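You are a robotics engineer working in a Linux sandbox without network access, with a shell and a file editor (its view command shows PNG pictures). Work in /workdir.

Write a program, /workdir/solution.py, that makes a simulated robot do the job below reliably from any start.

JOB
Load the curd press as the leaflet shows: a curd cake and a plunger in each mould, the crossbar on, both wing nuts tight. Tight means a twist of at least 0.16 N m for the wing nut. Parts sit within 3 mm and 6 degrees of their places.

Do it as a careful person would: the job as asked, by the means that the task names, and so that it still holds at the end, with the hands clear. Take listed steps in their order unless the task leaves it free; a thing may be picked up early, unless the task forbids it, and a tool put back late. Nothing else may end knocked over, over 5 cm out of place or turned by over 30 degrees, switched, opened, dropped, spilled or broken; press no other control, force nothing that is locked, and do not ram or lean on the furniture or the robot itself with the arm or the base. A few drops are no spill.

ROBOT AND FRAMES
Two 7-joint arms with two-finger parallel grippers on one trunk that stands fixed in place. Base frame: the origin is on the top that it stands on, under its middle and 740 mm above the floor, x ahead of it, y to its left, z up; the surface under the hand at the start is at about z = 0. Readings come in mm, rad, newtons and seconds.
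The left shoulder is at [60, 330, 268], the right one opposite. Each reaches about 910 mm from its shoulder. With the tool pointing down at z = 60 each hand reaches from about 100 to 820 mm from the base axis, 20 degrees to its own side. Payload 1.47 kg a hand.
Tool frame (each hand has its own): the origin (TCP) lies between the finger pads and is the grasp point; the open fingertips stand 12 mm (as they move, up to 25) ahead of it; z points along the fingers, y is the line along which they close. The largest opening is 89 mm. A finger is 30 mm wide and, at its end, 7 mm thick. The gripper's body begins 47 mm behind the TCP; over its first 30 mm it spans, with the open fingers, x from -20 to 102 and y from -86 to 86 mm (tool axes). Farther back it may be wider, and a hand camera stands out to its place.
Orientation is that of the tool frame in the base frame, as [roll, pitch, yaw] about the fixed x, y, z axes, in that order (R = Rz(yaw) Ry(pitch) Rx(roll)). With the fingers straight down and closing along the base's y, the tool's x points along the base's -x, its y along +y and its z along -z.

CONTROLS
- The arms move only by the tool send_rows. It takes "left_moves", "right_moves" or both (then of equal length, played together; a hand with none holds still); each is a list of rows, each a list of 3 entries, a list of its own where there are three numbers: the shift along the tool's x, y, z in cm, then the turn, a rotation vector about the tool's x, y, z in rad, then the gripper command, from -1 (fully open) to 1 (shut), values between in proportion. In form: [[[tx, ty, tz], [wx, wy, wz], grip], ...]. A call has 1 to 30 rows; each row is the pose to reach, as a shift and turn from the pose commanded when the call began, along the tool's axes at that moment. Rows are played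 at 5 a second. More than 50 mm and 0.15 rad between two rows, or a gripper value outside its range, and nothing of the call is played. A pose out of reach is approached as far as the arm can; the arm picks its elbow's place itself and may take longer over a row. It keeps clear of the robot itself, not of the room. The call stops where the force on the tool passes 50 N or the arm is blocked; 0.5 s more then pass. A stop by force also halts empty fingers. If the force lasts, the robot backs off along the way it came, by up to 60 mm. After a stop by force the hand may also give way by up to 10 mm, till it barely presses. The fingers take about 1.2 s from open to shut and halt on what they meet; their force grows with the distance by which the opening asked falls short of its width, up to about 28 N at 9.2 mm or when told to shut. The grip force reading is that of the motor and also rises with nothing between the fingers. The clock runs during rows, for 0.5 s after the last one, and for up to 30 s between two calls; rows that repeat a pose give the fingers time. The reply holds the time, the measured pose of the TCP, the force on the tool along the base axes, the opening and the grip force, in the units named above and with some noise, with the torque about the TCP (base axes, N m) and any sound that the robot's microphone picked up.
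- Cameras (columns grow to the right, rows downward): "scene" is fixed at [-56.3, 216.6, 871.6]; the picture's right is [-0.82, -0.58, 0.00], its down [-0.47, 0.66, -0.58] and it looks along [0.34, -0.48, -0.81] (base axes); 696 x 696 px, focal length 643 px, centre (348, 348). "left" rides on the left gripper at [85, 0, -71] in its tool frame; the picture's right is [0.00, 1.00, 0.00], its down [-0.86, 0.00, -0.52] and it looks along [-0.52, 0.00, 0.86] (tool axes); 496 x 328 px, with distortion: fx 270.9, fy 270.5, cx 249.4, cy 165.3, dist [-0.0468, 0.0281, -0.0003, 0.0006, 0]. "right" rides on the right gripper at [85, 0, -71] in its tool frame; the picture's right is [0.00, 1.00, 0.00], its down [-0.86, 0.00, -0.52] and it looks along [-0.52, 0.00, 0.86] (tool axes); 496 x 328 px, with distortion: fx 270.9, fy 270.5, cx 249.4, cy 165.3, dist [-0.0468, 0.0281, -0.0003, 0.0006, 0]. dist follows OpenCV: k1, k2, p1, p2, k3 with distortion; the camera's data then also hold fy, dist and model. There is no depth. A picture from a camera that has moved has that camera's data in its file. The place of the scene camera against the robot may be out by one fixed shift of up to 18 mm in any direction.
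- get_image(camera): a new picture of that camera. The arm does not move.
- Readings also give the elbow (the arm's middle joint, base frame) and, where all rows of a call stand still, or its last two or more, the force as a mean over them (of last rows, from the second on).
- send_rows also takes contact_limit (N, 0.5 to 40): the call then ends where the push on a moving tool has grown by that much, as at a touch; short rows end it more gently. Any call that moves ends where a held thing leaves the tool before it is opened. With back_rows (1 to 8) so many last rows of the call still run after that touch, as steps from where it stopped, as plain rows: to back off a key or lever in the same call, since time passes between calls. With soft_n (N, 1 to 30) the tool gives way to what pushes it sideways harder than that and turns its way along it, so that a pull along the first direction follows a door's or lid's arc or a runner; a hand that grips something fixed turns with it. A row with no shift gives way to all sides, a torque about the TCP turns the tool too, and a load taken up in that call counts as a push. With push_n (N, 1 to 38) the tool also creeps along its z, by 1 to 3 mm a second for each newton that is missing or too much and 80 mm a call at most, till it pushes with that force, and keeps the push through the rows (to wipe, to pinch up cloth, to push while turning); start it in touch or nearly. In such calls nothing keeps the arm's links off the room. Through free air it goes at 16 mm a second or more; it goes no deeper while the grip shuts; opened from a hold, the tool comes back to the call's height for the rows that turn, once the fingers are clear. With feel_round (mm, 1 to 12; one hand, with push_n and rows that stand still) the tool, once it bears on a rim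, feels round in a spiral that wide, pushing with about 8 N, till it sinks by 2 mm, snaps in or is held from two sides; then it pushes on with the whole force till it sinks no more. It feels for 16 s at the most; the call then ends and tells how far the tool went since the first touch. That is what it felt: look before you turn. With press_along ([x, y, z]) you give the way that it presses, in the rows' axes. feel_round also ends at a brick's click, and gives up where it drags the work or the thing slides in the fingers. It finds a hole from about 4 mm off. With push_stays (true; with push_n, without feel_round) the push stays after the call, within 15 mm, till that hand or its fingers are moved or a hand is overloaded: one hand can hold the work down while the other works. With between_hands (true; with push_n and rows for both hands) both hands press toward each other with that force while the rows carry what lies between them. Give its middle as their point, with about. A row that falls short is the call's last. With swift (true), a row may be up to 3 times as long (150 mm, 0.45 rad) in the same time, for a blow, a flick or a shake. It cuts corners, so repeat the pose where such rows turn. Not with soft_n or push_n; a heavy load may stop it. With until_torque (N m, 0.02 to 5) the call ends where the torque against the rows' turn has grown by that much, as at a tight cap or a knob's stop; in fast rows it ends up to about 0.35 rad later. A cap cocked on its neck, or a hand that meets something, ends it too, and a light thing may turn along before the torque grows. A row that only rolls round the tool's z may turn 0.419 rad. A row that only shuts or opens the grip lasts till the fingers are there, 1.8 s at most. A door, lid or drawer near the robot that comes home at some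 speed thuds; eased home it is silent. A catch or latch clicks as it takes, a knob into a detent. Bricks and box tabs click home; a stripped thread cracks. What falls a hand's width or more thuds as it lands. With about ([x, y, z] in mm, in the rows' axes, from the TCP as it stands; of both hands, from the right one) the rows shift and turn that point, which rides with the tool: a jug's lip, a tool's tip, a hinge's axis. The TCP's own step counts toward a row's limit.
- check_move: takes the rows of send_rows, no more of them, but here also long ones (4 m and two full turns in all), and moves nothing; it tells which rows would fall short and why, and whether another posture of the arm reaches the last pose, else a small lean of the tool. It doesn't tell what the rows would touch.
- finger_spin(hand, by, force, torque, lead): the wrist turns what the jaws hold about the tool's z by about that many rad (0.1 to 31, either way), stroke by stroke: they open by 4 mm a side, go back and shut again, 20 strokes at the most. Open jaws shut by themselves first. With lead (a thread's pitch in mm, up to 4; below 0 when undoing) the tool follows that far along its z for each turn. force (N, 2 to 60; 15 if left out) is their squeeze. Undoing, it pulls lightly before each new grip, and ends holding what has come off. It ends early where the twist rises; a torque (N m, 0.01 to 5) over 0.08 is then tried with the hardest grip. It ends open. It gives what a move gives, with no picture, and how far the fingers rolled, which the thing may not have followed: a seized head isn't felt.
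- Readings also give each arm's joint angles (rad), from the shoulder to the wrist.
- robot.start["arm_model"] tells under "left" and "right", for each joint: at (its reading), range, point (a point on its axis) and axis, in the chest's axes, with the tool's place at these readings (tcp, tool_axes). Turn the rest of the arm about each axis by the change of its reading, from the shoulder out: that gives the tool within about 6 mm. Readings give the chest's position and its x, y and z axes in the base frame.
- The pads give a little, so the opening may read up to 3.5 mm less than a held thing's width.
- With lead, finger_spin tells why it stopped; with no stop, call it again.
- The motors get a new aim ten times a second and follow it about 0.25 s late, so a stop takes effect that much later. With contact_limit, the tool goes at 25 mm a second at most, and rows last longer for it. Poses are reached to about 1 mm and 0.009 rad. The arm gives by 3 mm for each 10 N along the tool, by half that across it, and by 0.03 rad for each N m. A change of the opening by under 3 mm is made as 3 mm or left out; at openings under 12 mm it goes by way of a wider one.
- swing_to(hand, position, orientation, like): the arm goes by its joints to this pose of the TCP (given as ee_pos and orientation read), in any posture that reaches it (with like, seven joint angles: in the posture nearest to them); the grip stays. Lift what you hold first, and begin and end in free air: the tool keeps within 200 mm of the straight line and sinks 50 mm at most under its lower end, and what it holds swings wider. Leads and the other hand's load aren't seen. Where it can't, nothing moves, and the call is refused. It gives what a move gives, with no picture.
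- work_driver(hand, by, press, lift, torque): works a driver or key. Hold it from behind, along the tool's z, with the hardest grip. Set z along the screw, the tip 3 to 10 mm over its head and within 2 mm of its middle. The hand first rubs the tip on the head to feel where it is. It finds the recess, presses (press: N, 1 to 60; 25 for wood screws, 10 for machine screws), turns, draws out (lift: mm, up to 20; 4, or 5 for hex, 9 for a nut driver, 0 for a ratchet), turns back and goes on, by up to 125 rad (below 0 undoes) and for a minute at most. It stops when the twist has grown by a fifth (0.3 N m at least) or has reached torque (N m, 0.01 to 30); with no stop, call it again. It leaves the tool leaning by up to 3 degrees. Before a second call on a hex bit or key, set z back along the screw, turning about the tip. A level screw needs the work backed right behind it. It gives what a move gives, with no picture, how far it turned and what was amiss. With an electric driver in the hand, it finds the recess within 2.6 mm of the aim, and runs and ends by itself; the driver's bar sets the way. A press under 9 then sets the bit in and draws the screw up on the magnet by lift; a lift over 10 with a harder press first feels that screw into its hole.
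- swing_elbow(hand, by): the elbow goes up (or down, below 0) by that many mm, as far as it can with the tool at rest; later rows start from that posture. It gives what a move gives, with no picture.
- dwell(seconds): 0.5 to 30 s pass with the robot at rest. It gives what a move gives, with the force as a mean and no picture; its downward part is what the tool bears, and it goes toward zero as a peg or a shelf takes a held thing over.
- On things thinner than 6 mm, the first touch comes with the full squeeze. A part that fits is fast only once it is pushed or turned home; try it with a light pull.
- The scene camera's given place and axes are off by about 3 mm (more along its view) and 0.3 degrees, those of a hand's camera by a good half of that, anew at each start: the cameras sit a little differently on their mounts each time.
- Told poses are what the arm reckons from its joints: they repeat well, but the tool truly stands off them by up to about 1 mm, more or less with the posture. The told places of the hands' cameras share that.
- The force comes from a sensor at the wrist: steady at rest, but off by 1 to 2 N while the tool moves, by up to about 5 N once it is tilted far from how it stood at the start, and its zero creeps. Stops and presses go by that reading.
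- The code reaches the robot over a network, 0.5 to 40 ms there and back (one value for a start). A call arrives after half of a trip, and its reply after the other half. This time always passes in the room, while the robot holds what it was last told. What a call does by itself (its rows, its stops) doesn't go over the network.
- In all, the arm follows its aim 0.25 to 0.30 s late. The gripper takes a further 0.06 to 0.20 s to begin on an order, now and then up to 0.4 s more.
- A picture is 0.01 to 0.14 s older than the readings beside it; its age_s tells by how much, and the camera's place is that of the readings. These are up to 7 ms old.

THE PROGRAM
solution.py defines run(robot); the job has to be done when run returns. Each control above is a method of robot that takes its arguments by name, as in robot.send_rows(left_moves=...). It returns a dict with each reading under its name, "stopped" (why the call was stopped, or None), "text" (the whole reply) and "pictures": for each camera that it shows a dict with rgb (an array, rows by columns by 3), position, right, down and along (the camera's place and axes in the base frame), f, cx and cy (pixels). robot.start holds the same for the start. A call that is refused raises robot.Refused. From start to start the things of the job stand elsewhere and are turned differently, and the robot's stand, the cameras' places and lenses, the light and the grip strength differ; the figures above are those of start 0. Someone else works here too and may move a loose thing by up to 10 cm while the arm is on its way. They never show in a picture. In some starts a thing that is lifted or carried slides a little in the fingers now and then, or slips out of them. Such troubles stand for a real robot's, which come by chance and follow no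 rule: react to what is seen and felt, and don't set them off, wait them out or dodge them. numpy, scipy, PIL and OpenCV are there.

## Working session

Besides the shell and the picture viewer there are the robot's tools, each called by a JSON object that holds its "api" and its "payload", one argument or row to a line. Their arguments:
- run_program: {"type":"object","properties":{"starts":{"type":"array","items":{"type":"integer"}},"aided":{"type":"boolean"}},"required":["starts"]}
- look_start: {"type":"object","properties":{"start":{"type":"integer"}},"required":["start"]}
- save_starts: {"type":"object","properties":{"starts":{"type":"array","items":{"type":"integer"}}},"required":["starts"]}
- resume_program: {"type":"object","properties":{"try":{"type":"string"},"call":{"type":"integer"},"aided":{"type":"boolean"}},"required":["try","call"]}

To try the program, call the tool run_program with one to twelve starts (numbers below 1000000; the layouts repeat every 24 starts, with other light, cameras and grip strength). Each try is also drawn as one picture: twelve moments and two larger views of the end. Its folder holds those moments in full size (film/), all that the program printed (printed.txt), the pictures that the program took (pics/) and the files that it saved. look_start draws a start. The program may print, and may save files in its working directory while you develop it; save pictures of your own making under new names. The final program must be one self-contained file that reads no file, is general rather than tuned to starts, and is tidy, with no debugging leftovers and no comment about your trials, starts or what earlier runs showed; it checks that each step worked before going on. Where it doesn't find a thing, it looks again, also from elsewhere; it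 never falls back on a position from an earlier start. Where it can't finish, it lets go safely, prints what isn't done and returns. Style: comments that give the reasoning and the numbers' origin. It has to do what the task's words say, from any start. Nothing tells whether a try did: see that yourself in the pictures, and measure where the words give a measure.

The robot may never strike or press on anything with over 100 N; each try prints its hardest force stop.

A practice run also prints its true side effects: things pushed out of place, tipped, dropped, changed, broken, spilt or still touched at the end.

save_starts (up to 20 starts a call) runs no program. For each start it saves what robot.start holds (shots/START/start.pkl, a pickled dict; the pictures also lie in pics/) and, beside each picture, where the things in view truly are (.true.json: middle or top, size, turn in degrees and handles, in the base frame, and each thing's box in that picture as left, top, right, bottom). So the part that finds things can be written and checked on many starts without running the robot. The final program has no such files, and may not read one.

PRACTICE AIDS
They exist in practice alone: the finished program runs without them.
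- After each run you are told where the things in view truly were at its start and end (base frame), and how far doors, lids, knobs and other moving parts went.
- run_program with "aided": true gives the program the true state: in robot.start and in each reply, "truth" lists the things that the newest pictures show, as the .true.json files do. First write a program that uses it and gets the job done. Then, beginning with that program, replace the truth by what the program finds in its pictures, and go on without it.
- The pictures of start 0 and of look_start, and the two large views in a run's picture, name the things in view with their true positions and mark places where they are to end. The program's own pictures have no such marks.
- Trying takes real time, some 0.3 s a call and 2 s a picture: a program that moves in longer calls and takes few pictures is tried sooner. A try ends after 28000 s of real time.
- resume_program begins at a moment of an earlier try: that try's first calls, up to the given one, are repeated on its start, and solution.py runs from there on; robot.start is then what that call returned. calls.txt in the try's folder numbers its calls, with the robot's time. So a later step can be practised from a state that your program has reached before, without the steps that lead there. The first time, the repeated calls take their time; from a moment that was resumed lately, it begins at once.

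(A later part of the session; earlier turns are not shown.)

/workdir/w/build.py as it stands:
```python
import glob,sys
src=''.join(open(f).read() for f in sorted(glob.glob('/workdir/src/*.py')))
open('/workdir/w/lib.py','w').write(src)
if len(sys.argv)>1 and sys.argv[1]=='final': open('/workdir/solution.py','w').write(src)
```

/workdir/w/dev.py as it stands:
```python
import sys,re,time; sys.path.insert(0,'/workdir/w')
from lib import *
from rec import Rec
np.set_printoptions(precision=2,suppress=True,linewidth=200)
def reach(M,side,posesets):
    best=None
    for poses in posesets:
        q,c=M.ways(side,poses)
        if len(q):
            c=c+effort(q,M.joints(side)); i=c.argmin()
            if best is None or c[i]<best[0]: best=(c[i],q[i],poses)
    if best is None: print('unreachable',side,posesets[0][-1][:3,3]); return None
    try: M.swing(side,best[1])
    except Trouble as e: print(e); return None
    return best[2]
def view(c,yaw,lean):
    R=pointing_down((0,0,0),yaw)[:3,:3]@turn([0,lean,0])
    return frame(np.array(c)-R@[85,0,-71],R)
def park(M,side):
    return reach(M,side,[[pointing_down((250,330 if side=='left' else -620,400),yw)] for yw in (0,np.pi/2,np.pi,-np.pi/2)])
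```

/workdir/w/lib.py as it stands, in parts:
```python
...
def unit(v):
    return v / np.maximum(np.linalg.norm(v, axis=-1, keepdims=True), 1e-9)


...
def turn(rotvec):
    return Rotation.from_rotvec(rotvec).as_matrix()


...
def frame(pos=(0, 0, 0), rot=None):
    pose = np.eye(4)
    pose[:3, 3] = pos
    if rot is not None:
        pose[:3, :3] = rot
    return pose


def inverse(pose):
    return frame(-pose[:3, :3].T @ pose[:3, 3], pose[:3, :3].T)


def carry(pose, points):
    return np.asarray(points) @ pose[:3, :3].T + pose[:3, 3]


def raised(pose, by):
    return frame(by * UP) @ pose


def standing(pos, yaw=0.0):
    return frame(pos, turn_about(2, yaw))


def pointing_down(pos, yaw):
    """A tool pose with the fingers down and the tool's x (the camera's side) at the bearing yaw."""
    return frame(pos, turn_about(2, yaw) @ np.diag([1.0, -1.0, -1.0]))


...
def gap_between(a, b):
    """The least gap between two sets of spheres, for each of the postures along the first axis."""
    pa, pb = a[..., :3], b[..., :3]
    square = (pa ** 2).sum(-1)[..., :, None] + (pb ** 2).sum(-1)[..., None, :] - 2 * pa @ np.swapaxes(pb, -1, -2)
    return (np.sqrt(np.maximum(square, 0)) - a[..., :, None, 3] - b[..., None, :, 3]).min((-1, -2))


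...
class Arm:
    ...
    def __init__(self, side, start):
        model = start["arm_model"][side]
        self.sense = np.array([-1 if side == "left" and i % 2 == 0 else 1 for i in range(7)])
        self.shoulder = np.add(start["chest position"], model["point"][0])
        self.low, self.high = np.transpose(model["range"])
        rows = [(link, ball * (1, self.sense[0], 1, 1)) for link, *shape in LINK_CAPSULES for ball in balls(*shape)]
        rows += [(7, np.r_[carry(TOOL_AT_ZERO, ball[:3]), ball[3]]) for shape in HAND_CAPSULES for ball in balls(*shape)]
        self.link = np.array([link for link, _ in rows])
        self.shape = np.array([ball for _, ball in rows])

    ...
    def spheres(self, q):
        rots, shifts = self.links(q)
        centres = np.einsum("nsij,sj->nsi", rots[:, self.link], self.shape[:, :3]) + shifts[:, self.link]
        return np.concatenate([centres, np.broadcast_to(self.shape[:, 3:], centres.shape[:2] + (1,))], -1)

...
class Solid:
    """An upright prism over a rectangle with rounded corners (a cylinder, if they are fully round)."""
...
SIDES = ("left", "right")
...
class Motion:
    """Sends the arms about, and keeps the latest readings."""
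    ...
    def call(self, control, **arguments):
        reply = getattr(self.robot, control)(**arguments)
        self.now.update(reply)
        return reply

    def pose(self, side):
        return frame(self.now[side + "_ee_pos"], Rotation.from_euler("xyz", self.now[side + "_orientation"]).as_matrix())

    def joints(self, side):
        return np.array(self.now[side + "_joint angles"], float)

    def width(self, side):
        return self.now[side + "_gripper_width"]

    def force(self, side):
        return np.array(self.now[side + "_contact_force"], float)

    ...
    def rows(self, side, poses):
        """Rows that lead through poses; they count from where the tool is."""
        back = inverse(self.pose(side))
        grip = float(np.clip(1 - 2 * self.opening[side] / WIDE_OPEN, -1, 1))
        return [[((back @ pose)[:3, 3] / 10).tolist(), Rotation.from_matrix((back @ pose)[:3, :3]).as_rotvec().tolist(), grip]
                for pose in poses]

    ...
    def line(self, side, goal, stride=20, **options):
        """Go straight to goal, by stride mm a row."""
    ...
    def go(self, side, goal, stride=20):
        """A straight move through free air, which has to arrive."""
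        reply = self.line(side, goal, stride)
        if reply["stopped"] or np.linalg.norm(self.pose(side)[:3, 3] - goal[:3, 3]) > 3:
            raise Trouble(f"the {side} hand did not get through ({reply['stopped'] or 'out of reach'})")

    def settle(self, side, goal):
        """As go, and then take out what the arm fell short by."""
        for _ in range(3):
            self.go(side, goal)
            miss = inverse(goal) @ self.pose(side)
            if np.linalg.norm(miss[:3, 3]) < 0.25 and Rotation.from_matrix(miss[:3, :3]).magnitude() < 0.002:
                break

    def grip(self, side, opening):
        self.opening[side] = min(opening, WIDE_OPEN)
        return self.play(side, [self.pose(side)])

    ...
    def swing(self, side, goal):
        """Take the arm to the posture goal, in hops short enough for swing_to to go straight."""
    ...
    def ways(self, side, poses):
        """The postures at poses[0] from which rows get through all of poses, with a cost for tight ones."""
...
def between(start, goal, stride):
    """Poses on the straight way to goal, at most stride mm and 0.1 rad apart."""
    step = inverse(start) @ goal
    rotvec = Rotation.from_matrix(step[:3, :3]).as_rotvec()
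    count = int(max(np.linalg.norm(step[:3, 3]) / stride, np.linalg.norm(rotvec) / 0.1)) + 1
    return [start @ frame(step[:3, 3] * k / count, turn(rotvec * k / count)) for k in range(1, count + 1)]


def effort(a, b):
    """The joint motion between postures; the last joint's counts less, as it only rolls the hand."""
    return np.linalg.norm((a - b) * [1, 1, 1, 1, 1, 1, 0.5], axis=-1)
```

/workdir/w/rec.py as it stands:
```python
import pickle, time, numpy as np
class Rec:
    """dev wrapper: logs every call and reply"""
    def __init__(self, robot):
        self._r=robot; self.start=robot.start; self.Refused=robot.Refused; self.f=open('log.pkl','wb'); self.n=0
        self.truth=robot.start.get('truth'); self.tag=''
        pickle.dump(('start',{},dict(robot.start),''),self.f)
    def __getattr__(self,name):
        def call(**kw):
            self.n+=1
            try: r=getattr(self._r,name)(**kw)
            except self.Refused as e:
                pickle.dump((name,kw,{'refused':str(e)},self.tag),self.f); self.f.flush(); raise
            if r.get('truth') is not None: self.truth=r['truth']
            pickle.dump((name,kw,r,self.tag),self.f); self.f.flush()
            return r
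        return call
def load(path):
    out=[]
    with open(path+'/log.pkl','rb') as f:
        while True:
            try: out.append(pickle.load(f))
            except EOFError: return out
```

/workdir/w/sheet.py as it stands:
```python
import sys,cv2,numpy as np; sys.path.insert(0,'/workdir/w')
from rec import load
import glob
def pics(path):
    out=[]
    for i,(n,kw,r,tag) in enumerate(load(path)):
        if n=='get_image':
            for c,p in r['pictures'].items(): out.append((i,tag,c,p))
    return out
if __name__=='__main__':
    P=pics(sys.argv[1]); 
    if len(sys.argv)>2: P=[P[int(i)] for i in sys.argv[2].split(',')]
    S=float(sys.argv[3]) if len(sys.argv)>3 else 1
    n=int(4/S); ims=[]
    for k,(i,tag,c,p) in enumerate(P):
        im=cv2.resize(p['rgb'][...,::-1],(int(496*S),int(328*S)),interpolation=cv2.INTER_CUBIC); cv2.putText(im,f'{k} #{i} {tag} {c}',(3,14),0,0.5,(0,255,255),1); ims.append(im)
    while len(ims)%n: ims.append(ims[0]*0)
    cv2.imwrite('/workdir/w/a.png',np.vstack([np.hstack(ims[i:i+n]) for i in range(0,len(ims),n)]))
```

View /workdir/w/a.png

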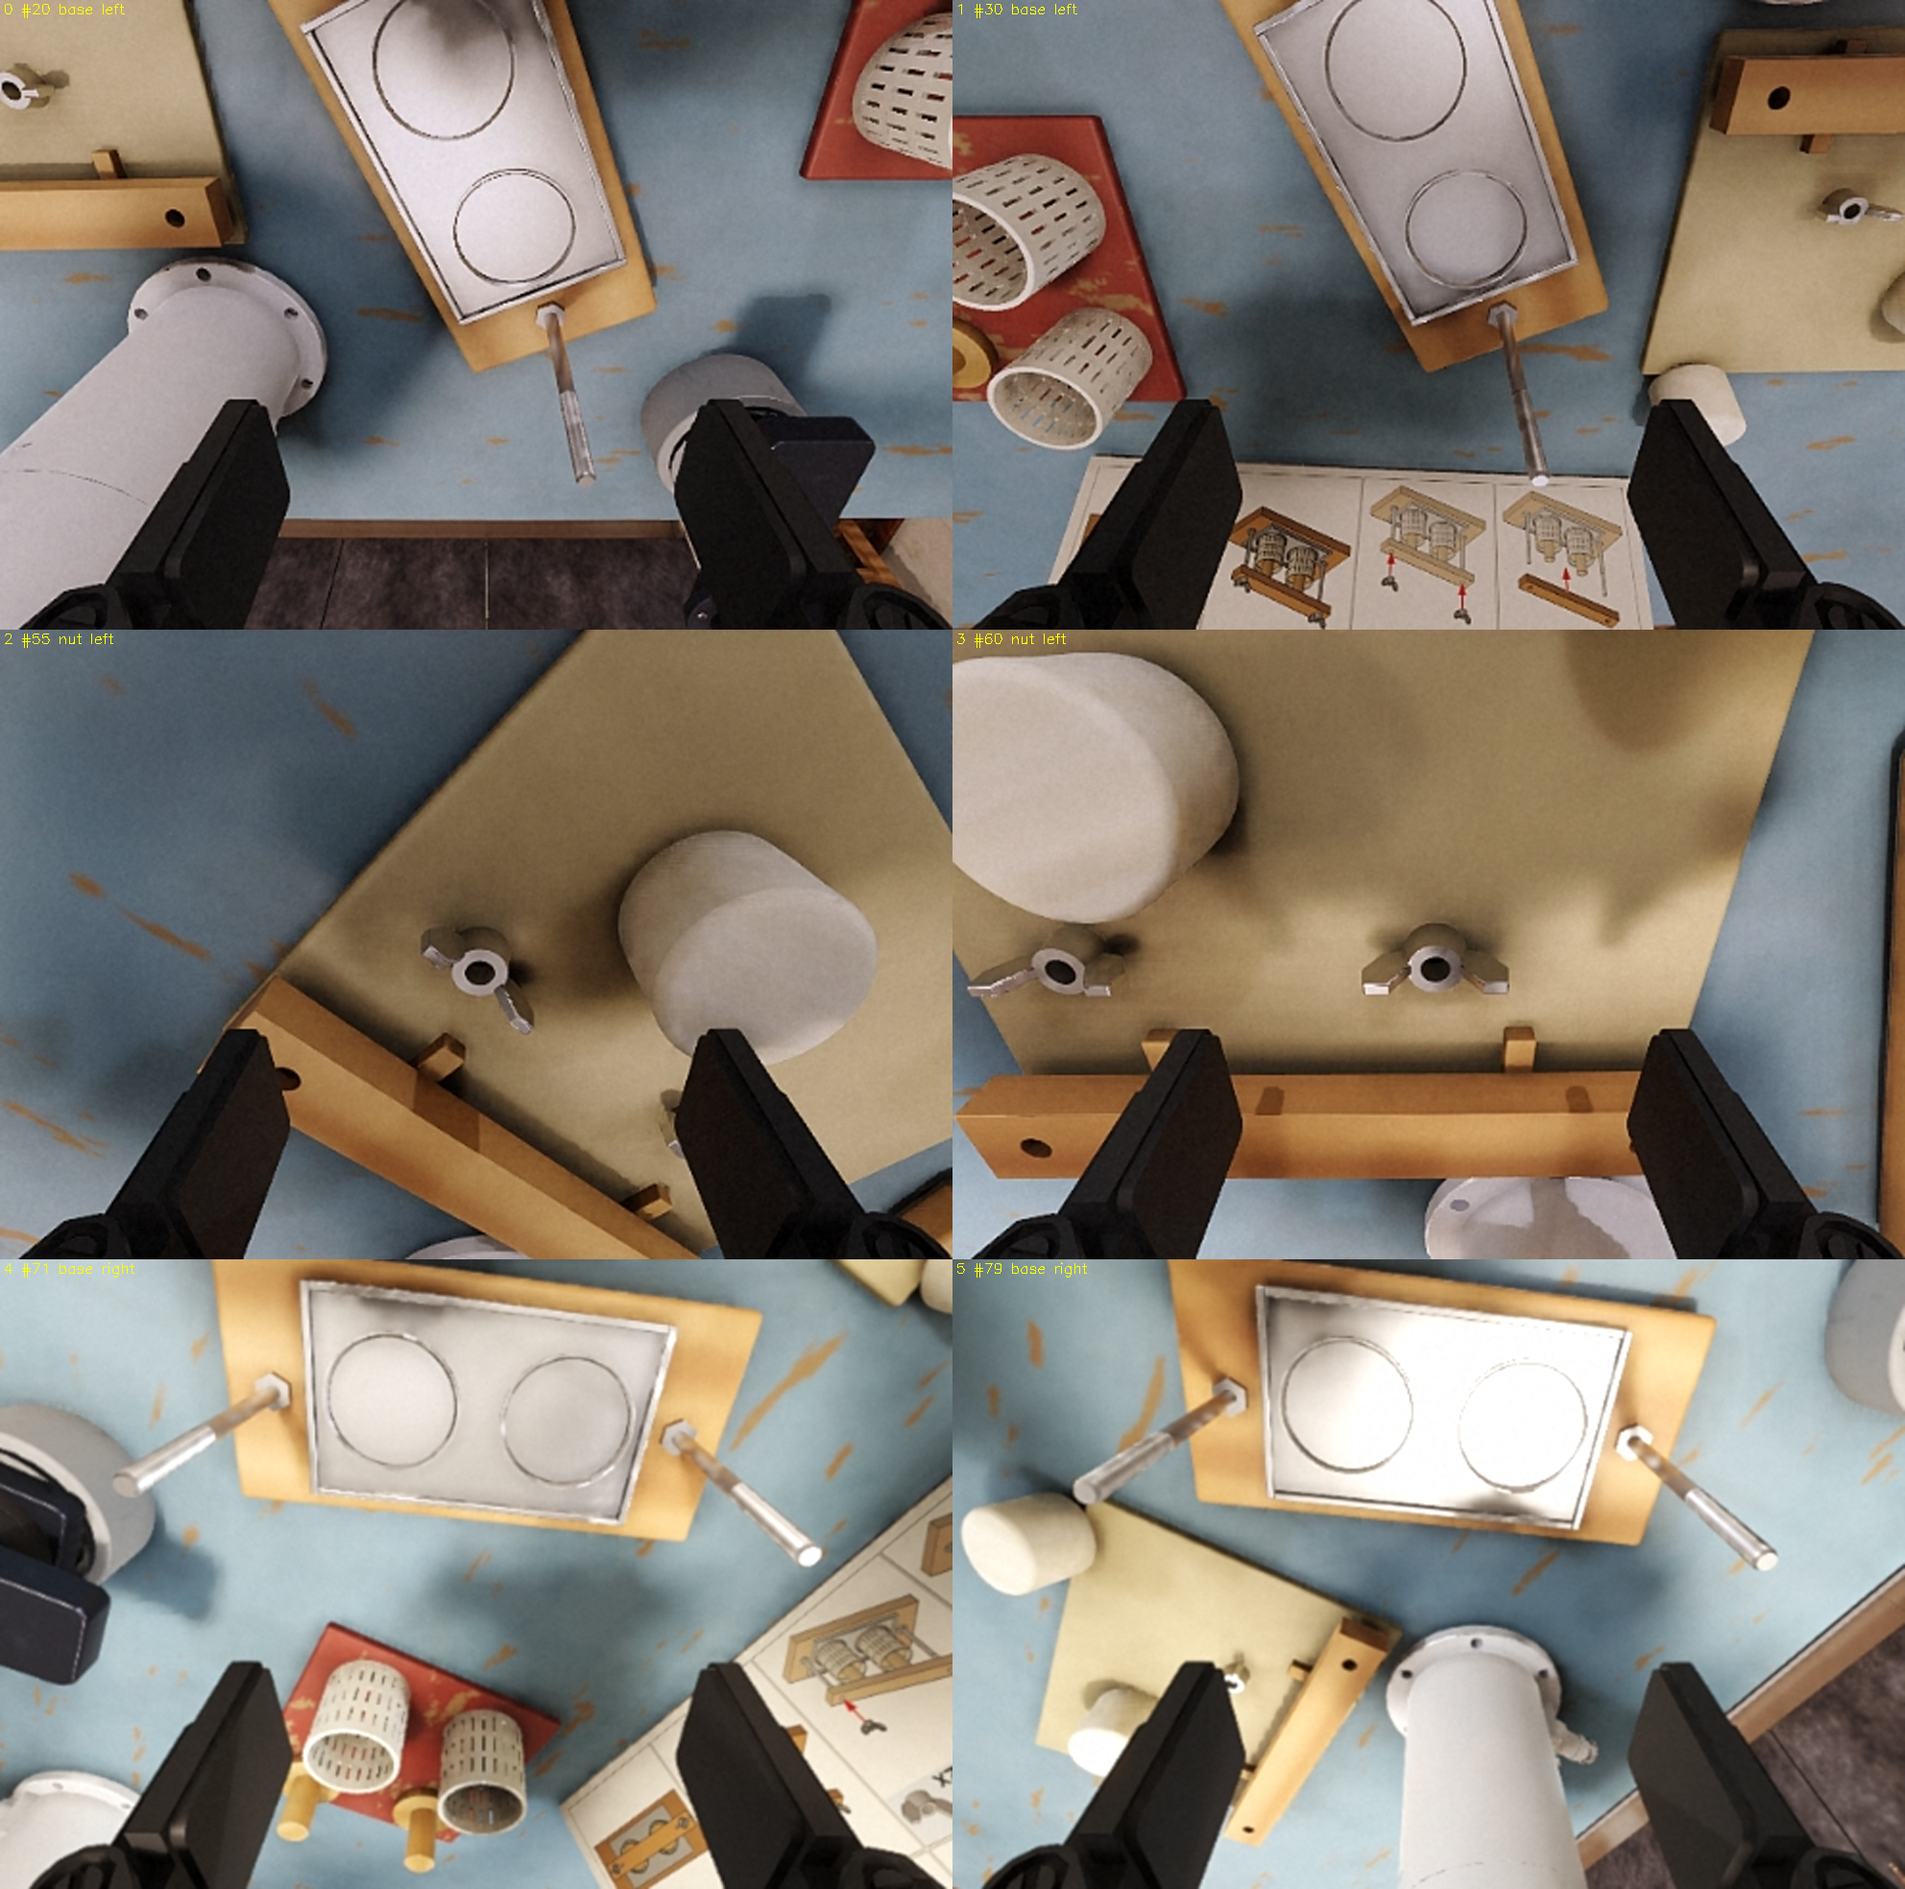

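```bash
cd /workdir; cat > w/rect.py <<'EOF'
import sys,cv2; sys.path.insert(0,'/workdir/w')
from lib import *
from sheet import pics
def rect(p,o,u,v,ru,rv,S=3,grid=10):
    U,V=np.meshgrid(np.arange(*ru,1/S),np.arange(*rv,1/S))
    P=o+U[...,None]*u+V[...,None]*v-p['position']
    x=P@p['right']/(P@p['along']); y=P@p['down']/(P@p['along']); r2=x*x+y*y; k=1+p['dist'][0]*r2+p['dist'][1]*r2*r2
    im=cv2.remap(p['rgb'][...,::-1].copy(),(p['cx']+p['f']*x*k).astype('f4'),(p['cy']+p['fy']*y*k).astype('f4'),cv2.INTER_CUBIC)
    o2=im.copy()
    for a in range(-400,400,grid):
        if ru[0]<=a<ru[1]:
            cv2.line(o2,(int((a-ru[0])*S),0),(int((a-ru[0])*S),2000),(0,255,0) if a else (0,0,255),1)
        if rv[0]<=a<rv[1]: cv2.line(o2,(0,int((a-rv[0])*S)),(2000,int((a-rv[0])*S)),(0,255,0) if a else (0,0,255),1)
    im=cv2.addWeighted(im,0.65,o2,0.35,0)
    for a in range(-400,400,2*grid):
        if ru[0]<=a<ru[1]: cv2.putText(im,str(a),(int((a-ru[0])*S),12),0,0.4,(0,0,255))
        if rv[0]<=a<rv[1]: cv2.putText(im,str(a),(0,int((a-rv[0])*S)),0,0.4,(0,0,255))
    return im
def tile(ims,W=1900,name='/workdir/w/a.png'):
    x=y=h=0; pos=[]
    for im in ims:
        if x+im.shape[1]>W: x=0;y+=h;h=0
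        pos.append((x,y)); x+=im.shape[1]; h=max(h,im.shape[0])
    out=np.zeros((y+h,max(p[0]+i.shape[1] for p,i in zip(pos,ims)),3),'u1')
    for (x,y),im in zip(pos,ims): out[y:y+im.shape[0],x:x+im.shape[1]]=im
    cv2.imwrite(name,out)
if __name__=='__main__':
    P=[p[3] for p in pics('runs/009_start7')]
    B=standing((187,164,0),np.radians(23)); X,Y,Z=B[:3,:3].T; o=B[:3,3]
    ims=[rect(P[23],o+20*Z,X,Y,(-140,140),(-75,75),3.3),rect(P[23],o,X,-Z,(-140,140),(-160,0),3.3)]
    B=standing((218,390,10),np.radians(-89)); X,Y,Z=B[:3,:3].T; o=B[:3,3]
    ims+=[rect(P[21],o,X,-Z,(-30,30),(-35,15),8,5),rect(P[21],o+11*Z,X,Y,(-30,30),(-25,25),8,5)]
    B=standing((158,421,36),np.radians(-89)); X,Y,Z=B[:3,:3].T; o=B[:3,3]
    ims+=[rect(P[18],o,X,Y,(-135,135),(-50,50),3.3)]
    B=standing((312,-148,10),0); o=B[:3,3]; d=unit((o-P[33]['position'])*[1,1,0]); X=np.cross(d,Z)
    ims+=[rect(P[33],o,X,-Z,(-40,40),(-90,50),3.3),rect(P[33],o+8*Z,X,d,(-40,40),(-50,90),3.3),rect(P[33],o+52*Z,X,d,(-40,40),(-90,50),3.3)]
    B=standing((312,-50,10),0); o=B[:3,3]; d=unit((o-P[31]['position'])*[1,1,0]); X=np.cross(d,Z)
    ims+=[rect(P[31],o+62*Z,X,d,(-40,40),(-70,40),4.5)]
    B=standing((274,464,10),0); o=B[:3,3]; d=unit((o-P[15]['position'])*[1,1,0]); X=np.cross(d,Z)
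    ims+=[rect(P[15],o+42*Z,X,d,(-40,40),(-70,40),4.5)]
    tile(ims)
EOF
python3 w/rect.py
```

```text
(no output)
```

View /workdir/w/a.png

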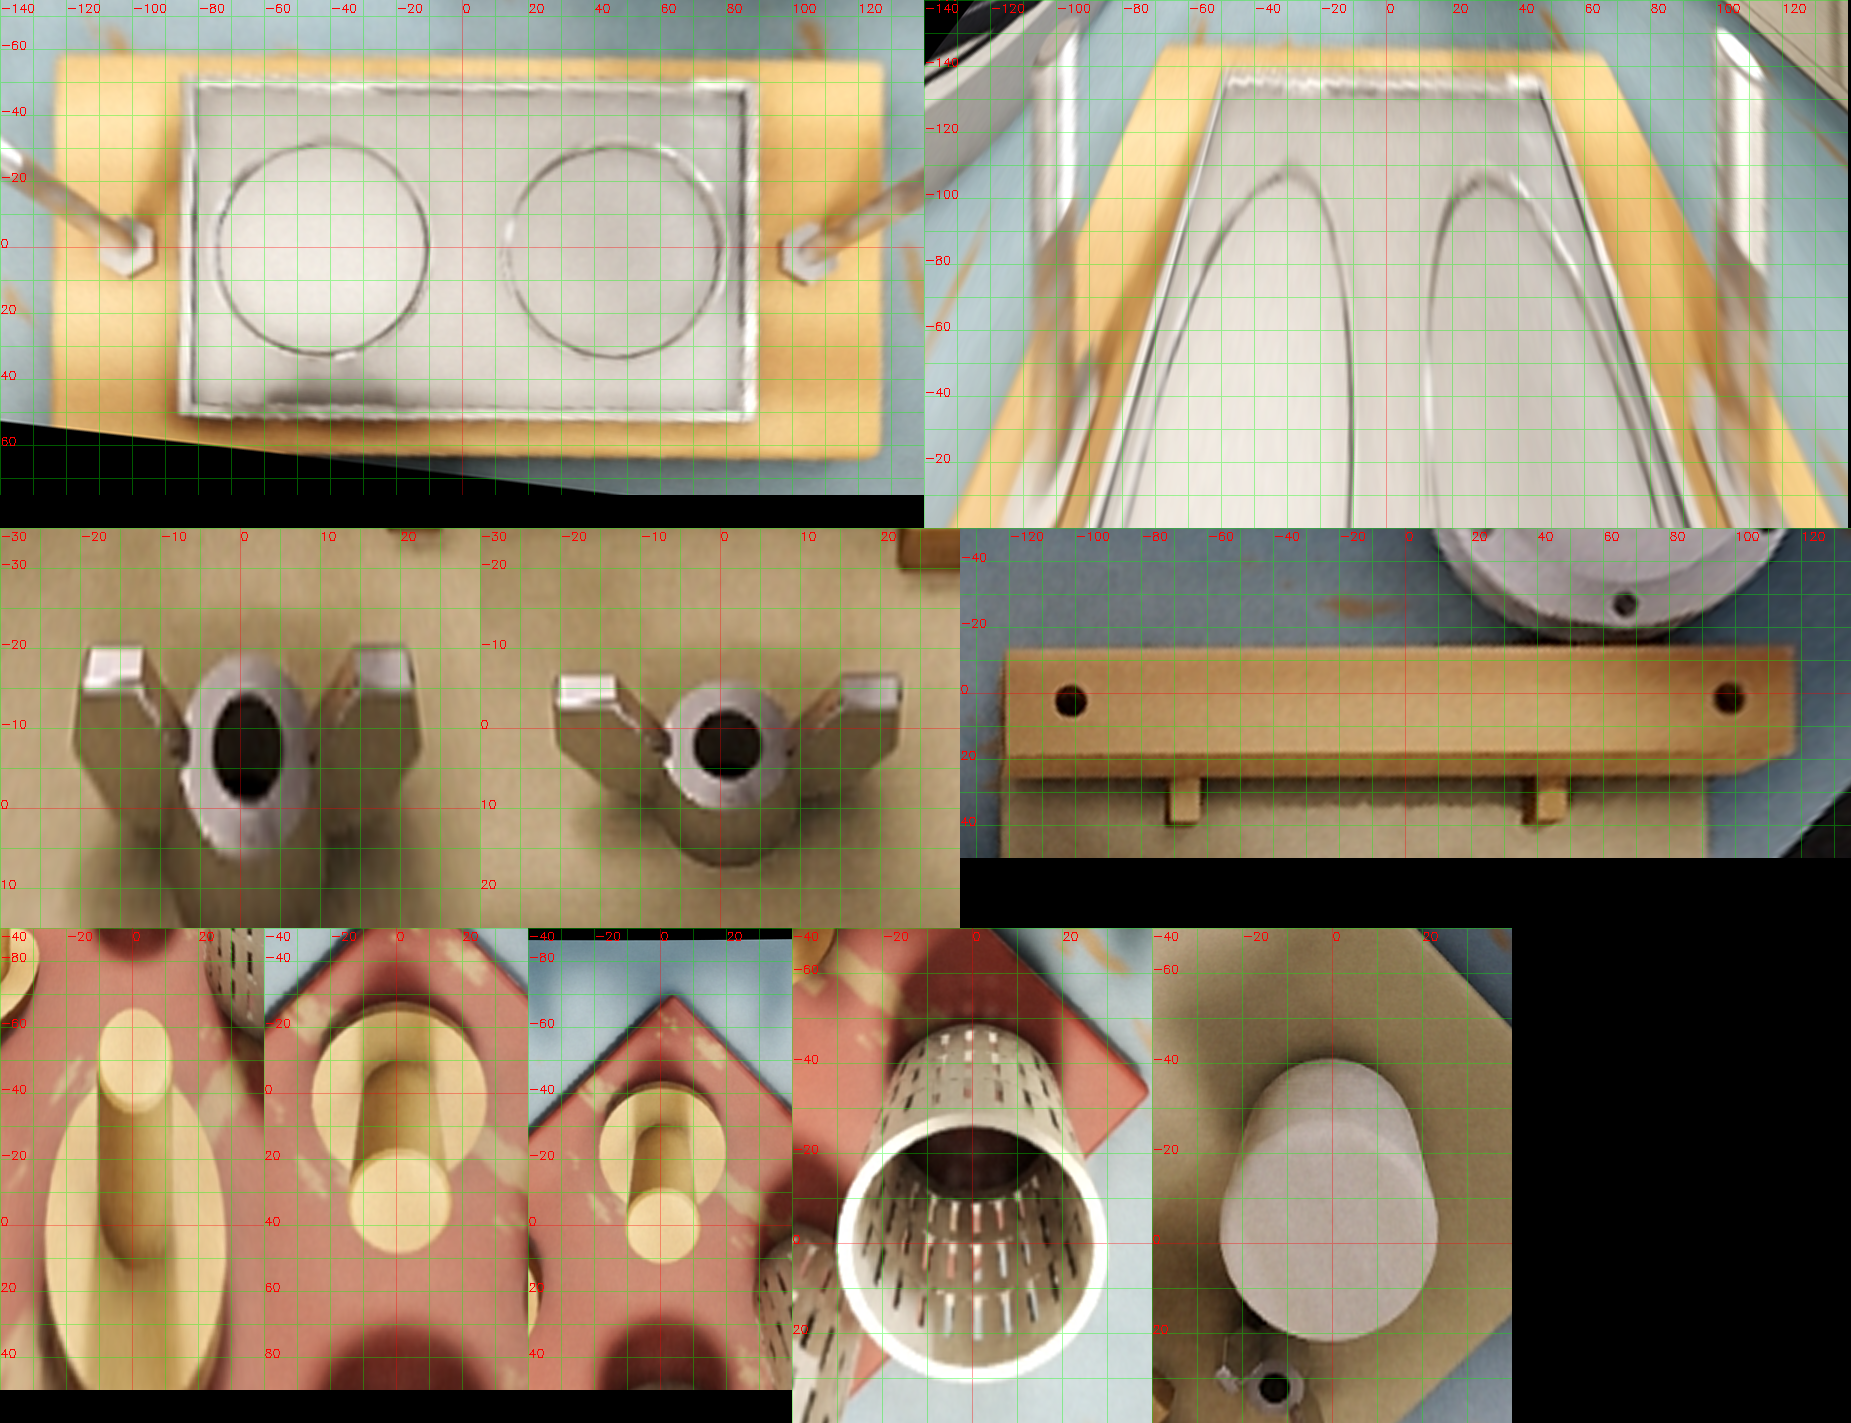

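```bash
cd /workdir; cat >> w/dev.py <<'EOF'
def tip(w): return np.sqrt(2500-((w-22)/2)**2)-25
def park(M,side,zone=None):
    arm=M.arms[side]; best=None
    zone=np.array([[x,y,z,60] for x in (200,320) for y in (-370,-250,-100,50) for z in (150,270,400)]) if zone is None else zone
    for bearing in np.radians([0,30,60,85]):
        b=bearing*(1 if side=='left' else -1)
        for yw in (0,np.pi/2,np.pi,-np.pi/2):
            p=arm.shoulder+[330*np.cos(b),330*np.sin(b),160]
            q,c=M.ways(side,[pointing_down(p,yw)])
            if not len(q): continue
            S=arm.spheres(q); g=gap_between(S[:,arm.link>=2],zone)
            c=c+0.5*effort(q,M.joints(side))+np.maximum(0,45-g)/5; i=c.argmin()
            if best is None or c[i]<best[0]: best=(c[i],q[i],g[i])
    print('park',side,best); M.swing(side,best[1])
def show(M,side,tag=''):
    n=M.now; print(tag,n['clock'],M.pose(side)[:3,3],'F',M.force(side),'M',n[side+'_moment'],'w',M.width(side),'ff',n[side+'_finger_force'],n['stopped'],[l for l in n['text'].split('\n') if not re.match('left_|right_|chest|clock|left joints|right joints',l)])
def truth(robot,name,side=None):
    if side: robot.get_image(camera=side)
    return [t for t in robot.truth if name in t['name']]
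EOF
cat > solution.py <<'EOF'
import sys; sys.path.insert(0,'/workdir/w')
from dev import *
def run(robot):
    robot=Rec(robot); M=Motion(robot); T0=robot.truth
    for s in SIDES:
        p=M.pose(s); M.go(s,raised(p,max(0,350-p[2,3])),40)
    get=lambda n:[t for t in T0 if n in t['name']]
    lf=get('leaflet')[0]; M.tall=[Solid(standing(lf['centre'],np.radians(lf['yaw'])),210,50,-133,133)]
    b=get('press base')[0]; B=standing(b['centre'][:2]+[0],np.radians(b['yaw'])); by=np.radians(b['yaw'])
    seats=[carry(B,[s*44,0,0]) for s in (1,-1)]
    park(M,'left')
    def col(p,yaws,zs): return [[pointing_down((p[0],p[1],z),yw) for z in zs] for yw in yaws]
    side='right'
    for m,seat in zip(get('mould'),seats):
        robot.tag='mould'
        z=m['foot_top_z'][1]-25+tip(60)
        ps=reach(M,side,col(m['centre'],np.radians([90,-90]),np.linspace(250,z,5)))
        M.grip(side,76); M.settle(side,ps[-1]); M.grip(side,56); show(M,side,'grip mould'); robot.get_image(camera=side)
        M.go(side,ps[0]); show(M,side,'lifted'); M.load[side]=np.array([[0,0,30,42.]])
        ps=reach(M,side,col(seat,by+np.radians([0,180,25,-25,155,205]),np.linspace(250,20+37+tip(60),5)))
        M.settle(side,raised(ps[-1],12)); robot.get_image(camera=side); show(M,side,'above')
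        M.line(side,raised(ps[-1],-6),2,contact_limit=4); show(M,side,'touch'); robot.dwell(seconds=0.5)
        M.grip(side,72); M.load[side]=np.zeros((0,4)); M.go(side,ps[0]); print(truth(robot,'mould',side))
    park(M,'right'); side='left'
    for k,(m,seat) in enumerate(zip(get('cake'),seats)):
        robot.tag='cake'
        z=m['foot_top_z'][1]-16+tip(50)
        ps=reach(M,side,col(m['centre'],np.radians([0,90,180,-90]),np.linspace(230,z,5)))
        M.grip(side,66); M.settle(side,ps[-1])
        for w in ((54,51,48) if k==0 else (53,50,47,44)):
            M.grip(side,w); show(M,side,f'grip cake {w}'); M.call('dwell',seconds=0.5); show(M,side,'  dwell')
        robot.get_image(camera=side)
        M.go(side,ps[0]); show(M,side,'lifted'); print(truth(robot,'cake',side)); M.load[side]=np.array([[0,0,28,33.]])
        ps=reach(M,side,col(seat,by+np.radians([0,180,25,-25,155,205]),np.linspace(230,84+tip(50),5)))
        M.settle(side,raised(ps[-1],32)); robot.get_image(camera=side); show(M,side,'above')
        M.line(side,ps[-1],3,contact_limit=3); show(M,side,'in')
        M.grip(side,62); show(M,side,'open'); M.load[side]=np.zeros((0,4)); M.go(side,ps[0]); print(truth(robot,'cake',side))
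EOF
```

```text
(no output)
```

{"api": "run_program", "payload": {
  "starts": [1],
  "aided": true
}}

```text
start 1: the program crashed; ended at 14 s after 8 calls; force stops 1, the hardest at 95 N; side effects: curd press is still touched; picture: runs/010_start1/film.png
truly, at the start (base frame, mm): curd press base middle [225.0, -255.0, 75.0], turned -90.0 degrees; slotted curd mould middle [218.0, -450.0, 41.0], turned 0.0 degrees; curd cake middle [332.0, -84.0, 31.0], turned 167.0 degrees; wooden plunger middle [218.0, -548.0, 36.0], turned 0.0 degrees; slotted curd mould middle [321.0, -429.0, 41.0], turned -97.0 degrees; curd cake middle [295.0, 68.0, 31.0], turned 48.0 degrees; wooden plunger middle [312.0, -548.0, 36.0], turned 0.0 degrees; press crossbar middle [157.0, 17.0, 27.0], turned -89.0 degrees; wing nut middle [221.0, 74.0, 21.0], turned -122.0 degrees; wing nut middle [218.0, -13.0, 21.0], turned -89.0 degrees; curd press leaflet middle [516.0, -255.0, 133.0], turned -92.0 degrees; cream dairy board middle [233.0, 19.0, 9.0], turned -179.0 degrees; red painted board middle [265.0, -500.0, 5.0], turned 0.0 degrees
truly, at the end (base frame, mm): curd press base middle [225.0, -255.0, 75.0], turned -90.0 degrees; slotted curd mould middle [218.0, -450.0, 41.0], turned 0.0 degrees; curd cake middle [332.0, -84.0, 31.0], turned 167.0 degrees; wooden plunger middle [218.0, -548.0, 36.0], turned 0.0 degrees; slotted curd mould middle [321.0, -429.0, 41.0], turned -97.0 degrees; curd cake middle [295.0, 68.0, 31.0], turned 48.0 degrees; wooden plunger middle [312.0, -548.0, 36.0], turned 0.0 degrees; press crossbar middle [157.0, 17.0, 27.0], turned -89.0 degrees; wing nut middle [221.0, 74.0, 21.0], turned -122.0 degrees; wing nut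 middle [218.0, -13.0, 21.0], turned -89.0 degrees; red painted board middle [265.0, -500.0, 5.0], turned 0.0 degrees; curd press leaflet middle [516.0, -255.0, 133.0], turned -92.0 degrees
park left (np.float64(0.5896423383772504), array([ 0.19, -0.44, -0.13,  1.88, -0.06,  1.7 , -1.51]), np.float64(139.76476549627495))
Traceback (most recent call last):
  File "solution.py", line 18, in run
    M.grip(side,76); M.settle(side,ps[-1]); M.grip(side,56); show(M,side,'grip mould'); robot.get_image(camera=side)
                     ~~~~~~~~^^^^^^^^^^^^^
  File "/workdir/w/lib.py", line 307, in settle
    self.go(side, goal)
    ~~~~~~~^^^^^^^^^^^^
  File "/workdir/w/lib.py", line 302, in go
    raise Trouble(f"the {side} hand did not get through ({reply['stopped'] or 'out of reach'})")
lib.Trouble: the right hand did not get through (stopped in row 10 (right hand): the force on the tool passed its limit at 95 N (the readings are from after the stop); the commanded pose is now the measured one)
```

```bash
cd /workdir; cat > src/c_things.py <<'EOF'


# ---------------------------------------------------------------- the things and the hand as solids

class Solid:
    """An upright block, or a cylinder, standing in pose."""

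    def __init__(self, pose, half_x, half_y, bottom, top, corner=0):
        self.back = inverse(pose @ frame((0, 0, (bottom + top) / 2)))
        self.half, self.corner = np.array([half_x - corner, half_y - corner, (top - bottom) / 2]), corner

    def distance(self, points):
        out = abs(carry(self.back, points)) - self.half
        flat = np.hypot(*np.moveaxis(np.maximum(out[..., :2], 0), -1, 0)) + np.minimum(out[..., :2].max(-1), 0) - self.corner
        return np.hypot(np.maximum(flat, 0), np.maximum(out[..., 2], 0)) + np.minimum(np.maximum(flat, out[..., 2]), 0)


def block(hx,hy,z0,z1,x=0): return (x,hx,hy,z0,z1,0)
def rod(r,z0,z1,x=0): return (x,r,r,z0,z1,r)
SHAPES={'press':[block(125,60,0,18),block(86,51,18,24),rod(4,18,150,100),rod(4,18,150,-100)],
 'mould':[rod(30,0,62)],'cake':[rod(25,0,42)],'plunger':[rod(26,0,8),rod(11,8,52)],'bar':[block(120,16,0,18)],'nut':[rod(9.5,0,11),block(21,2,4,21)]}
def solids(kind,pose): return [Solid(pose@frame((x,0,0)),*s) for x,*s in SHAPES[kind]]


def fingertip(opening):
    """How far the fingertips stand ahead of the TCP: they swing on 50 mm links, from 12 (open) to 25."""
    return np.sqrt(50 ** 2 - ((opening - 22) / 2) ** 2) - 25


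def hand_points(opening):
    """Points on the skin of the hand, in tool axes, as measured in pictures of it."""
    def box(xs, ys, zs):
        axes = [np.linspace(a, b, int((b - a) / 8) + 2) for a, b in (xs, ys, zs)]
        points = np.stack(np.meshgrid(*axes), -1).reshape(-1, 3)
        return points[((points == points.min(0)) | (points == points.max(0))).any(1)]

    half, tip = opening / 2, fingertip(opening)
    knuckle = np.array([0, np.interp(opening, (0, 56, 89), (46, 70, 79)), np.interp(opening, (0, 56, 89), (-40, -52, -66))])
    finger = [box((-15, 15), (half, half + 7), (tip - 10, tip)), box((-15, 15), (half, half + 12), (tip - 45, tip - 10))]
    finger += [box((-10, 10), (-7, 7), (-7, 7)) + centre for centre in np.linspace([0, half + 8, tip - 44], knuckle, 4)]
    finger = np.vstack(finger)
    camera = box((-13, 13), (-12, 12), (-13, 13)) @ turn([0, -0.54, 0]).T + (92, 0, -81)
    return np.vstack([finger, finger * (1, -1, 1), camera, np.linspace((38, 0, -113), (80, 0, -87), 8),
                      box((-22, 31), (-51, 51), (-55, -47)), box((-31, 36), (-50, 50), (-100, -80)),
                      box((-57, -32), (-16, 16), (-100, -80))])


def hand_gap(poses, opening, obstacles):
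    """The least gap between the hand, in any of the poses, and the obstacles."""
    skin = hand_points(opening)
    points = np.concatenate([carry(pose, skin) for pose in poses])
    return min([solid.distance(points).min() for solid in obstacles], default=np.inf)
EOF
python3 w/build.py
cat >> w/dev.py <<'EOF'
KIND={'base':'press','mould':'mould','cake':'cake','plunger':'plunger','crossbar':'bar','nut':'nut'}
def tsolids(T,skip=None):
    out=[]
    for t in T:
        k=KIND.get(t['name'].split()[-1])
        if k and (skip is None or np.linalg.norm(np.array(t['centre'][:2])-skip[:2])>15): out+=solids(k,standing(t['centre'][:2]+[t['foot_top_z'][0]],np.radians(t['yaw'])))
    return out
def col(p,yaws,zs,obst=(),w=89,m=6):
    L=[[pointing_down((p[0],p[1],z),yw) for z in zs] for yw in yaws]
    g=[hand_gap(between(l[0],l[-1],15),w,obst) for l in L]
    print('gaps',np.round(g)); return [l for l,x in zip(L,g) if x>m]
ALL=np.radians(np.arange(0,360,30))
EOF
cat > solution.py <<'EOF'
import sys; sys.path.insert(0,'/workdir/w')
from dev import *
def run(robot):
    robot=Rec(robot); M=Motion(robot); T0=robot.truth
    for s in SIDES:
        p=M.pose(s); M.go(s,raised(p,max(0,350-p[2,3])),40)
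    get=lambda n:[t for t in T0 if n in t['name']]
    lf=get('leaflet')[0]; M.tall=[Solid(standing(lf['centre'],np.radians(lf['yaw'])),210,50,-133,133)]
    b=get('press base')[0]; B=standing(b['centre'][:2]+[0],np.radians(b['yaw'])); by=np.radians(b['yaw'])
    seats=[carry(B,[s*44,0,0]) for s in (1,-1)]
    park(M,'left'); P=solids('press',B)
    side='right'
    for m,seat in zip(get('mould'),seats):
        robot.tag='mould'
        z=m['foot_top_z'][1]-25+tip(60)
        ps=reach(M,side,col(m['centre'],ALL,np.linspace(250,z,5),tsolids(T0,m['centre']),76))
        M.grip(side,76); M.settle(side,ps[-1]); M.grip(side,56); show(M,side,'grip mould'); robot.get_image(camera=side)
        M.go(side,ps[0]); show(M,side,'lifted'); M.load[side]=np.array([[0,0,30,42.]])
        ps=reach(M,side,col(seat,by+ALL,np.linspace(250,20+37+tip(60),5),P,72))
        M.settle(side,raised(ps[-1],12)); robot.get_image(camera=side); show(M,side,'above')
        M.line(side,raised(ps[-1],-6),2,contact_limit=4); show(M,side,'touch'); robot.dwell(seconds=0.5)
        M.grip(side,72); M.load[side]=np.zeros((0,4)); M.go(side,ps[0]); print(truth(robot,'mould',side))
    park(M,'right'); side='left'
    for k,(m,seat) in enumerate(zip(get('cake'),seats)):
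        robot.tag='cake'
        z=m['foot_top_z'][1]-16+tip(50)
        ps=reach(M,side,col(m['centre'],ALL,np.linspace(230,z,5),tsolids(T0,m['centre']),66))
        M.grip(side,66); M.settle(side,ps[-1])
        for w in ((54,51,48) if k==0 else (53,50,47,44)):
            M.grip(side,w); show(M,side,f'grip cake {w}'); M.call('dwell',seconds=0.5); show(M,side,'  dwell')
        robot.get_image(camera=side)
        M.go(side,ps[0]); show(M,side,'lifted'); print(truth(robot,'cake',side)); M.load[side]=np.array([[0,0,28,33.]])
        ps=reach(M,side,col(seat,by+ALL,np.linspace(230,84+tip(50),5),P,62))
        M.settle(side,raised(ps[-1],32)); robot.get_image(camera=side); show(M,side,'above')
        M.line(side,ps[-1],3,contact_limit=3); show(M,side,'in')
        M.grip(side,62); show(M,side,'open'); M.load[side]=np.zeros((0,4)); M.go(side,ps[0]); print(truth(robot,'cake',side))
EOF
```

```text
(no output)
```

{"api": "run_program", "payload": {
  "starts": [1],
  "aided": true
}}

```text
start 1: the program crashed; ended at 20 s after 13 calls; force stops 0; side effects: none; picture: runs/011_start1/film.png
truly, at the start (base frame, mm): curd press base middle [225.0, -255.0, 75.0], turned -90.0 degrees; slotted curd mould middle [218.0, -450.0, 41.0], turned 0.0 degrees; curd cake middle [332.0, -84.0, 31.0], turned 167.0 degrees; wooden plunger middle [218.0, -548.0, 36.0], turned 0.0 degrees; slotted curd mould middle [321.0, -429.0, 41.0], turned -97.0 degrees; curd cake middle [295.0, 68.0, 31.0], turned 48.0 degrees; wooden plunger middle [312.0, -548.0, 36.0], turned 0.0 degrees; press crossbar middle [157.0, 17.0, 27.0], turned -89.0 degrees; wing nut middle [221.0, 74.0, 21.0], turned -122.0 degrees; wing nut middle [218.0, -13.0, 21.0], turned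 -89.0 degrees; curd press leaflet middle [516.0, -255.0, 133.0], turned -92.0 degrees; cream dairy board middle [233.0, 19.0, 9.0], turned -179.0 degrees; red painted board middle [265.0, -500.0, 5.0], turned 0.0 degrees
truly, at the end (base frame, mm): curd press base middle [225.0, -255.0, 75.0], turned -90.0 degrees; slotted curd mould middle [220.0, -449.0, 41.0], turned -3.0 degrees; curd cake middle [332.0, -84.0, 31.0], turned 167.0 degrees; wooden plunger middle [218.0, -548.0, 36.0], turned 0.0 degrees; slotted curd mould middle [321.0, -429.0, 41.0], turned -97.0 degrees; curd cake middle [295.0, 68.0, 31.0], turned 48.0 degrees; wooden plunger middle [312.0, -548.0, 36.0], turned 0.0 degrees; press crossbar middle [157.0, 17.0, 27.0], turned -89.0 degrees; wing nut middle [221.0, 74.0, 21.0], turned -122.0 degrees; wing nut middle [218.0, -13.0, 21.0], turned -89.0 degrees; red painted board middle [265.0, -500.0, 5.0], turned 0.0 degrees; curd press leaflet middle [516.0, -255.0, 133.0], turned -92.0 degrees
park left (np.float64(0.5898312637585362), array([ 0.19, -0.44, -0.13,  1.88, -0.06,  1.7 , -1.51]), np.float64(139.76476549627495))
gaps [ 9. 30. 25. -2. 23. 28.  9. 33. 32. 23. 23. 28.]
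grip mould 18.0 [ 218.6 -449.8   68.7] F [0.  0.  0.1] M [0.0, -0.02, 0.0] w 58.9 ff 16.1 None []
Traceback (most recent call last):
  File "solution.py", line 18, in run
    M.go(side,ps[0]); show(M,side,'lifted'); M.load[side]=np.array([[0,0,30,42.]])
    ~~~~^^^^^^^^^^^^
  File "/workdir/w/lib.py", line 341, in go
    raise Trouble(f"the {side} hand did not get through ({reply['stopped'] or 'out of reach'})")
lib.Trouble: the right hand did not get through (stopped in row 6 (right hand): the held thing left the tool; the commanded pose is now the measured one)
```

```bash
cd /workdir; cut -c1-330 $(ls -d runs/* | tail -1)/printed.txt | sed -e "s/'size': [^]]*], //g; s/'name': //g; s/, 'box': [^]]*]//g"
```

```text
park left (np.float64(0.5898312637585362), array([ 0.19, -0.44, -0.13,  1.88, -0.06,  1.7 , -1.51]), np.float64(139.76476549627495))
gaps [ 9. 30. 25. -2. 23. 28.  9. 33. 32. 23. 23. 28.]
grip mould 18.0 [ 218.6 -449.8   68.7] F [0.  0.  0.1] M [0.0, -0.02, 0.0] w 58.9 ff 16.1 None []
Traceback (most recent call last):
  File "solution.py", line 18, in run
    M.go(side,ps[0]); show(M,side,'lifted'); M.load[side]=np.array([[0,0,30,42.]])
    ~~~~^^^^^^^^^^^^
  File "/workdir/w/lib.py", line 341, in go
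    raise Trouble(f"the {side} hand did not get through ({reply['stopped'] or 'out of reach'})")
lib.Trouble: the right hand did not get through (stopped in row 6 (right hand): the held thing left the tool; the commanded pose is now the measured one)
```

```bash
cd /workdir; cat > w/lg.py <<'EOF'
import sys,re,glob; sys.path.insert(0,'/workdir/w')
from rec import load
import numpy as np
d=sys.argv[1]; a=int(sys.argv[2]); b=int(sys.argv[3]) if len(sys.argv)>3 else 10**6
for i,(n,kw,r,tag) in enumerate(load(d)):
    if not a<=i<=b: continue
    s='left' if 'left_moves' in kw or kw.get('hand')=='left' or kw.get('camera')=='left' else 'right' if n!='dwell' else s0
    s0=s
    k={x:v for x,v in kw.items() if 'moves' not in x and x not in('like','position','orientation','hand')}
    if n=='send_rows': rows=kw[s+'_moves']; k['rows']=(len(rows),np.round(rows[-1][0],2).tolist(),np.round(rows[-1][1],2).tolist(),round((1-rows[-1][2])*44.8,1))
    if 'clock' in r: print(i,tag,n,s,k,r['clock'],r[s+'_ee_pos'],'F',r[s+'_contact_force'],'M',r[s+'_moment'],'w',r[s+'_gripper_width'],r[s+'_finger_force'],(r['stopped'] or '')[:110],[l[:200] for l in r['text'].split('\n') if not re.match('left_|right_|chest|clock|left joints|right joints|stopped',l)] or '')
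    else: print(i,tag,n,s,k,r.get('text',r.get('refused'))[:150])
EOF
python3 w/lg.py runs/011_start1 8; ls runs/011_start1/film; python3 - <<'EOF'
import sys; sys.path.insert(0,'/workdir/w')
from rect import *
import glob
f=sorted(glob.glob('runs/011_start1/film/*'))
tile([cv2.imread(f[-1]),pics('runs/011_start1')[0][3]['rgb'][...,::-1]])
EOF
```

```text
8 mould send_rows right {'rows': (10, [-0.03, -0.02, 18.2], [0.0, -0.0, -0.0], 76.0)} 14.8 [217.8, -450.1, 67.4] F [-0.3, 0.2, 0.1] M [-0.02, -0.04, 0.01] w 74.9 0.0  
9 mould send_rows right {'rows': (1, [-0.0, 0.02, -0.08], [-0.0, 0.0, 0.0], 76.0)} 15.5 [217.6, -450.4, 68.5] F [-0.2, 0.0, 0.0] M [0.0, -0.03, 0.01] w 74.9 0.1  
10 mould send_rows right {'rows': (1, [0.01, 0.05, 0.02], [-0.0, 0.01, 0.0], 76.0)} 16.3 [218.7, -449.8, 68.6] F [-0.1, 0.1, 0.1] M [-0.02, -0.02, 0.0] w 74.9 0.0  
11 mould send_rows right {'rows': (1, [0.0, 0.0, 0.0], [0.0, 0.0, 0.0], 56.0)} 18.0 [218.6, -449.8, 68.7] F [0.0, 0.0, 0.1] M [0.0, -0.02, 0.0] w 58.9 16.1  
12 mould get_image right {'camera': 'right'} taken
13 mould send_rows right {'rows': (10, [0.1, -0.09, -18.13], [-0.0, -0.01, -0.0], 56.0)} 19.6 [217.7, -450.7, 162.6] F [0.1, 0.0, -0.4] M [0.01, 0.01, 0.0] w 55.7 0.0 stopped in row 6 (right hand): the held thing left the tool; the commanded pose is now the measured one 
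00_0s.png
01_0s.png
02_8s.png
03_8s.png
04_8s.png
05_8s.png
06_15s.png
07_15s.png
08_15s.png
09_15s.png
10_20s.png
11_20s.png
```

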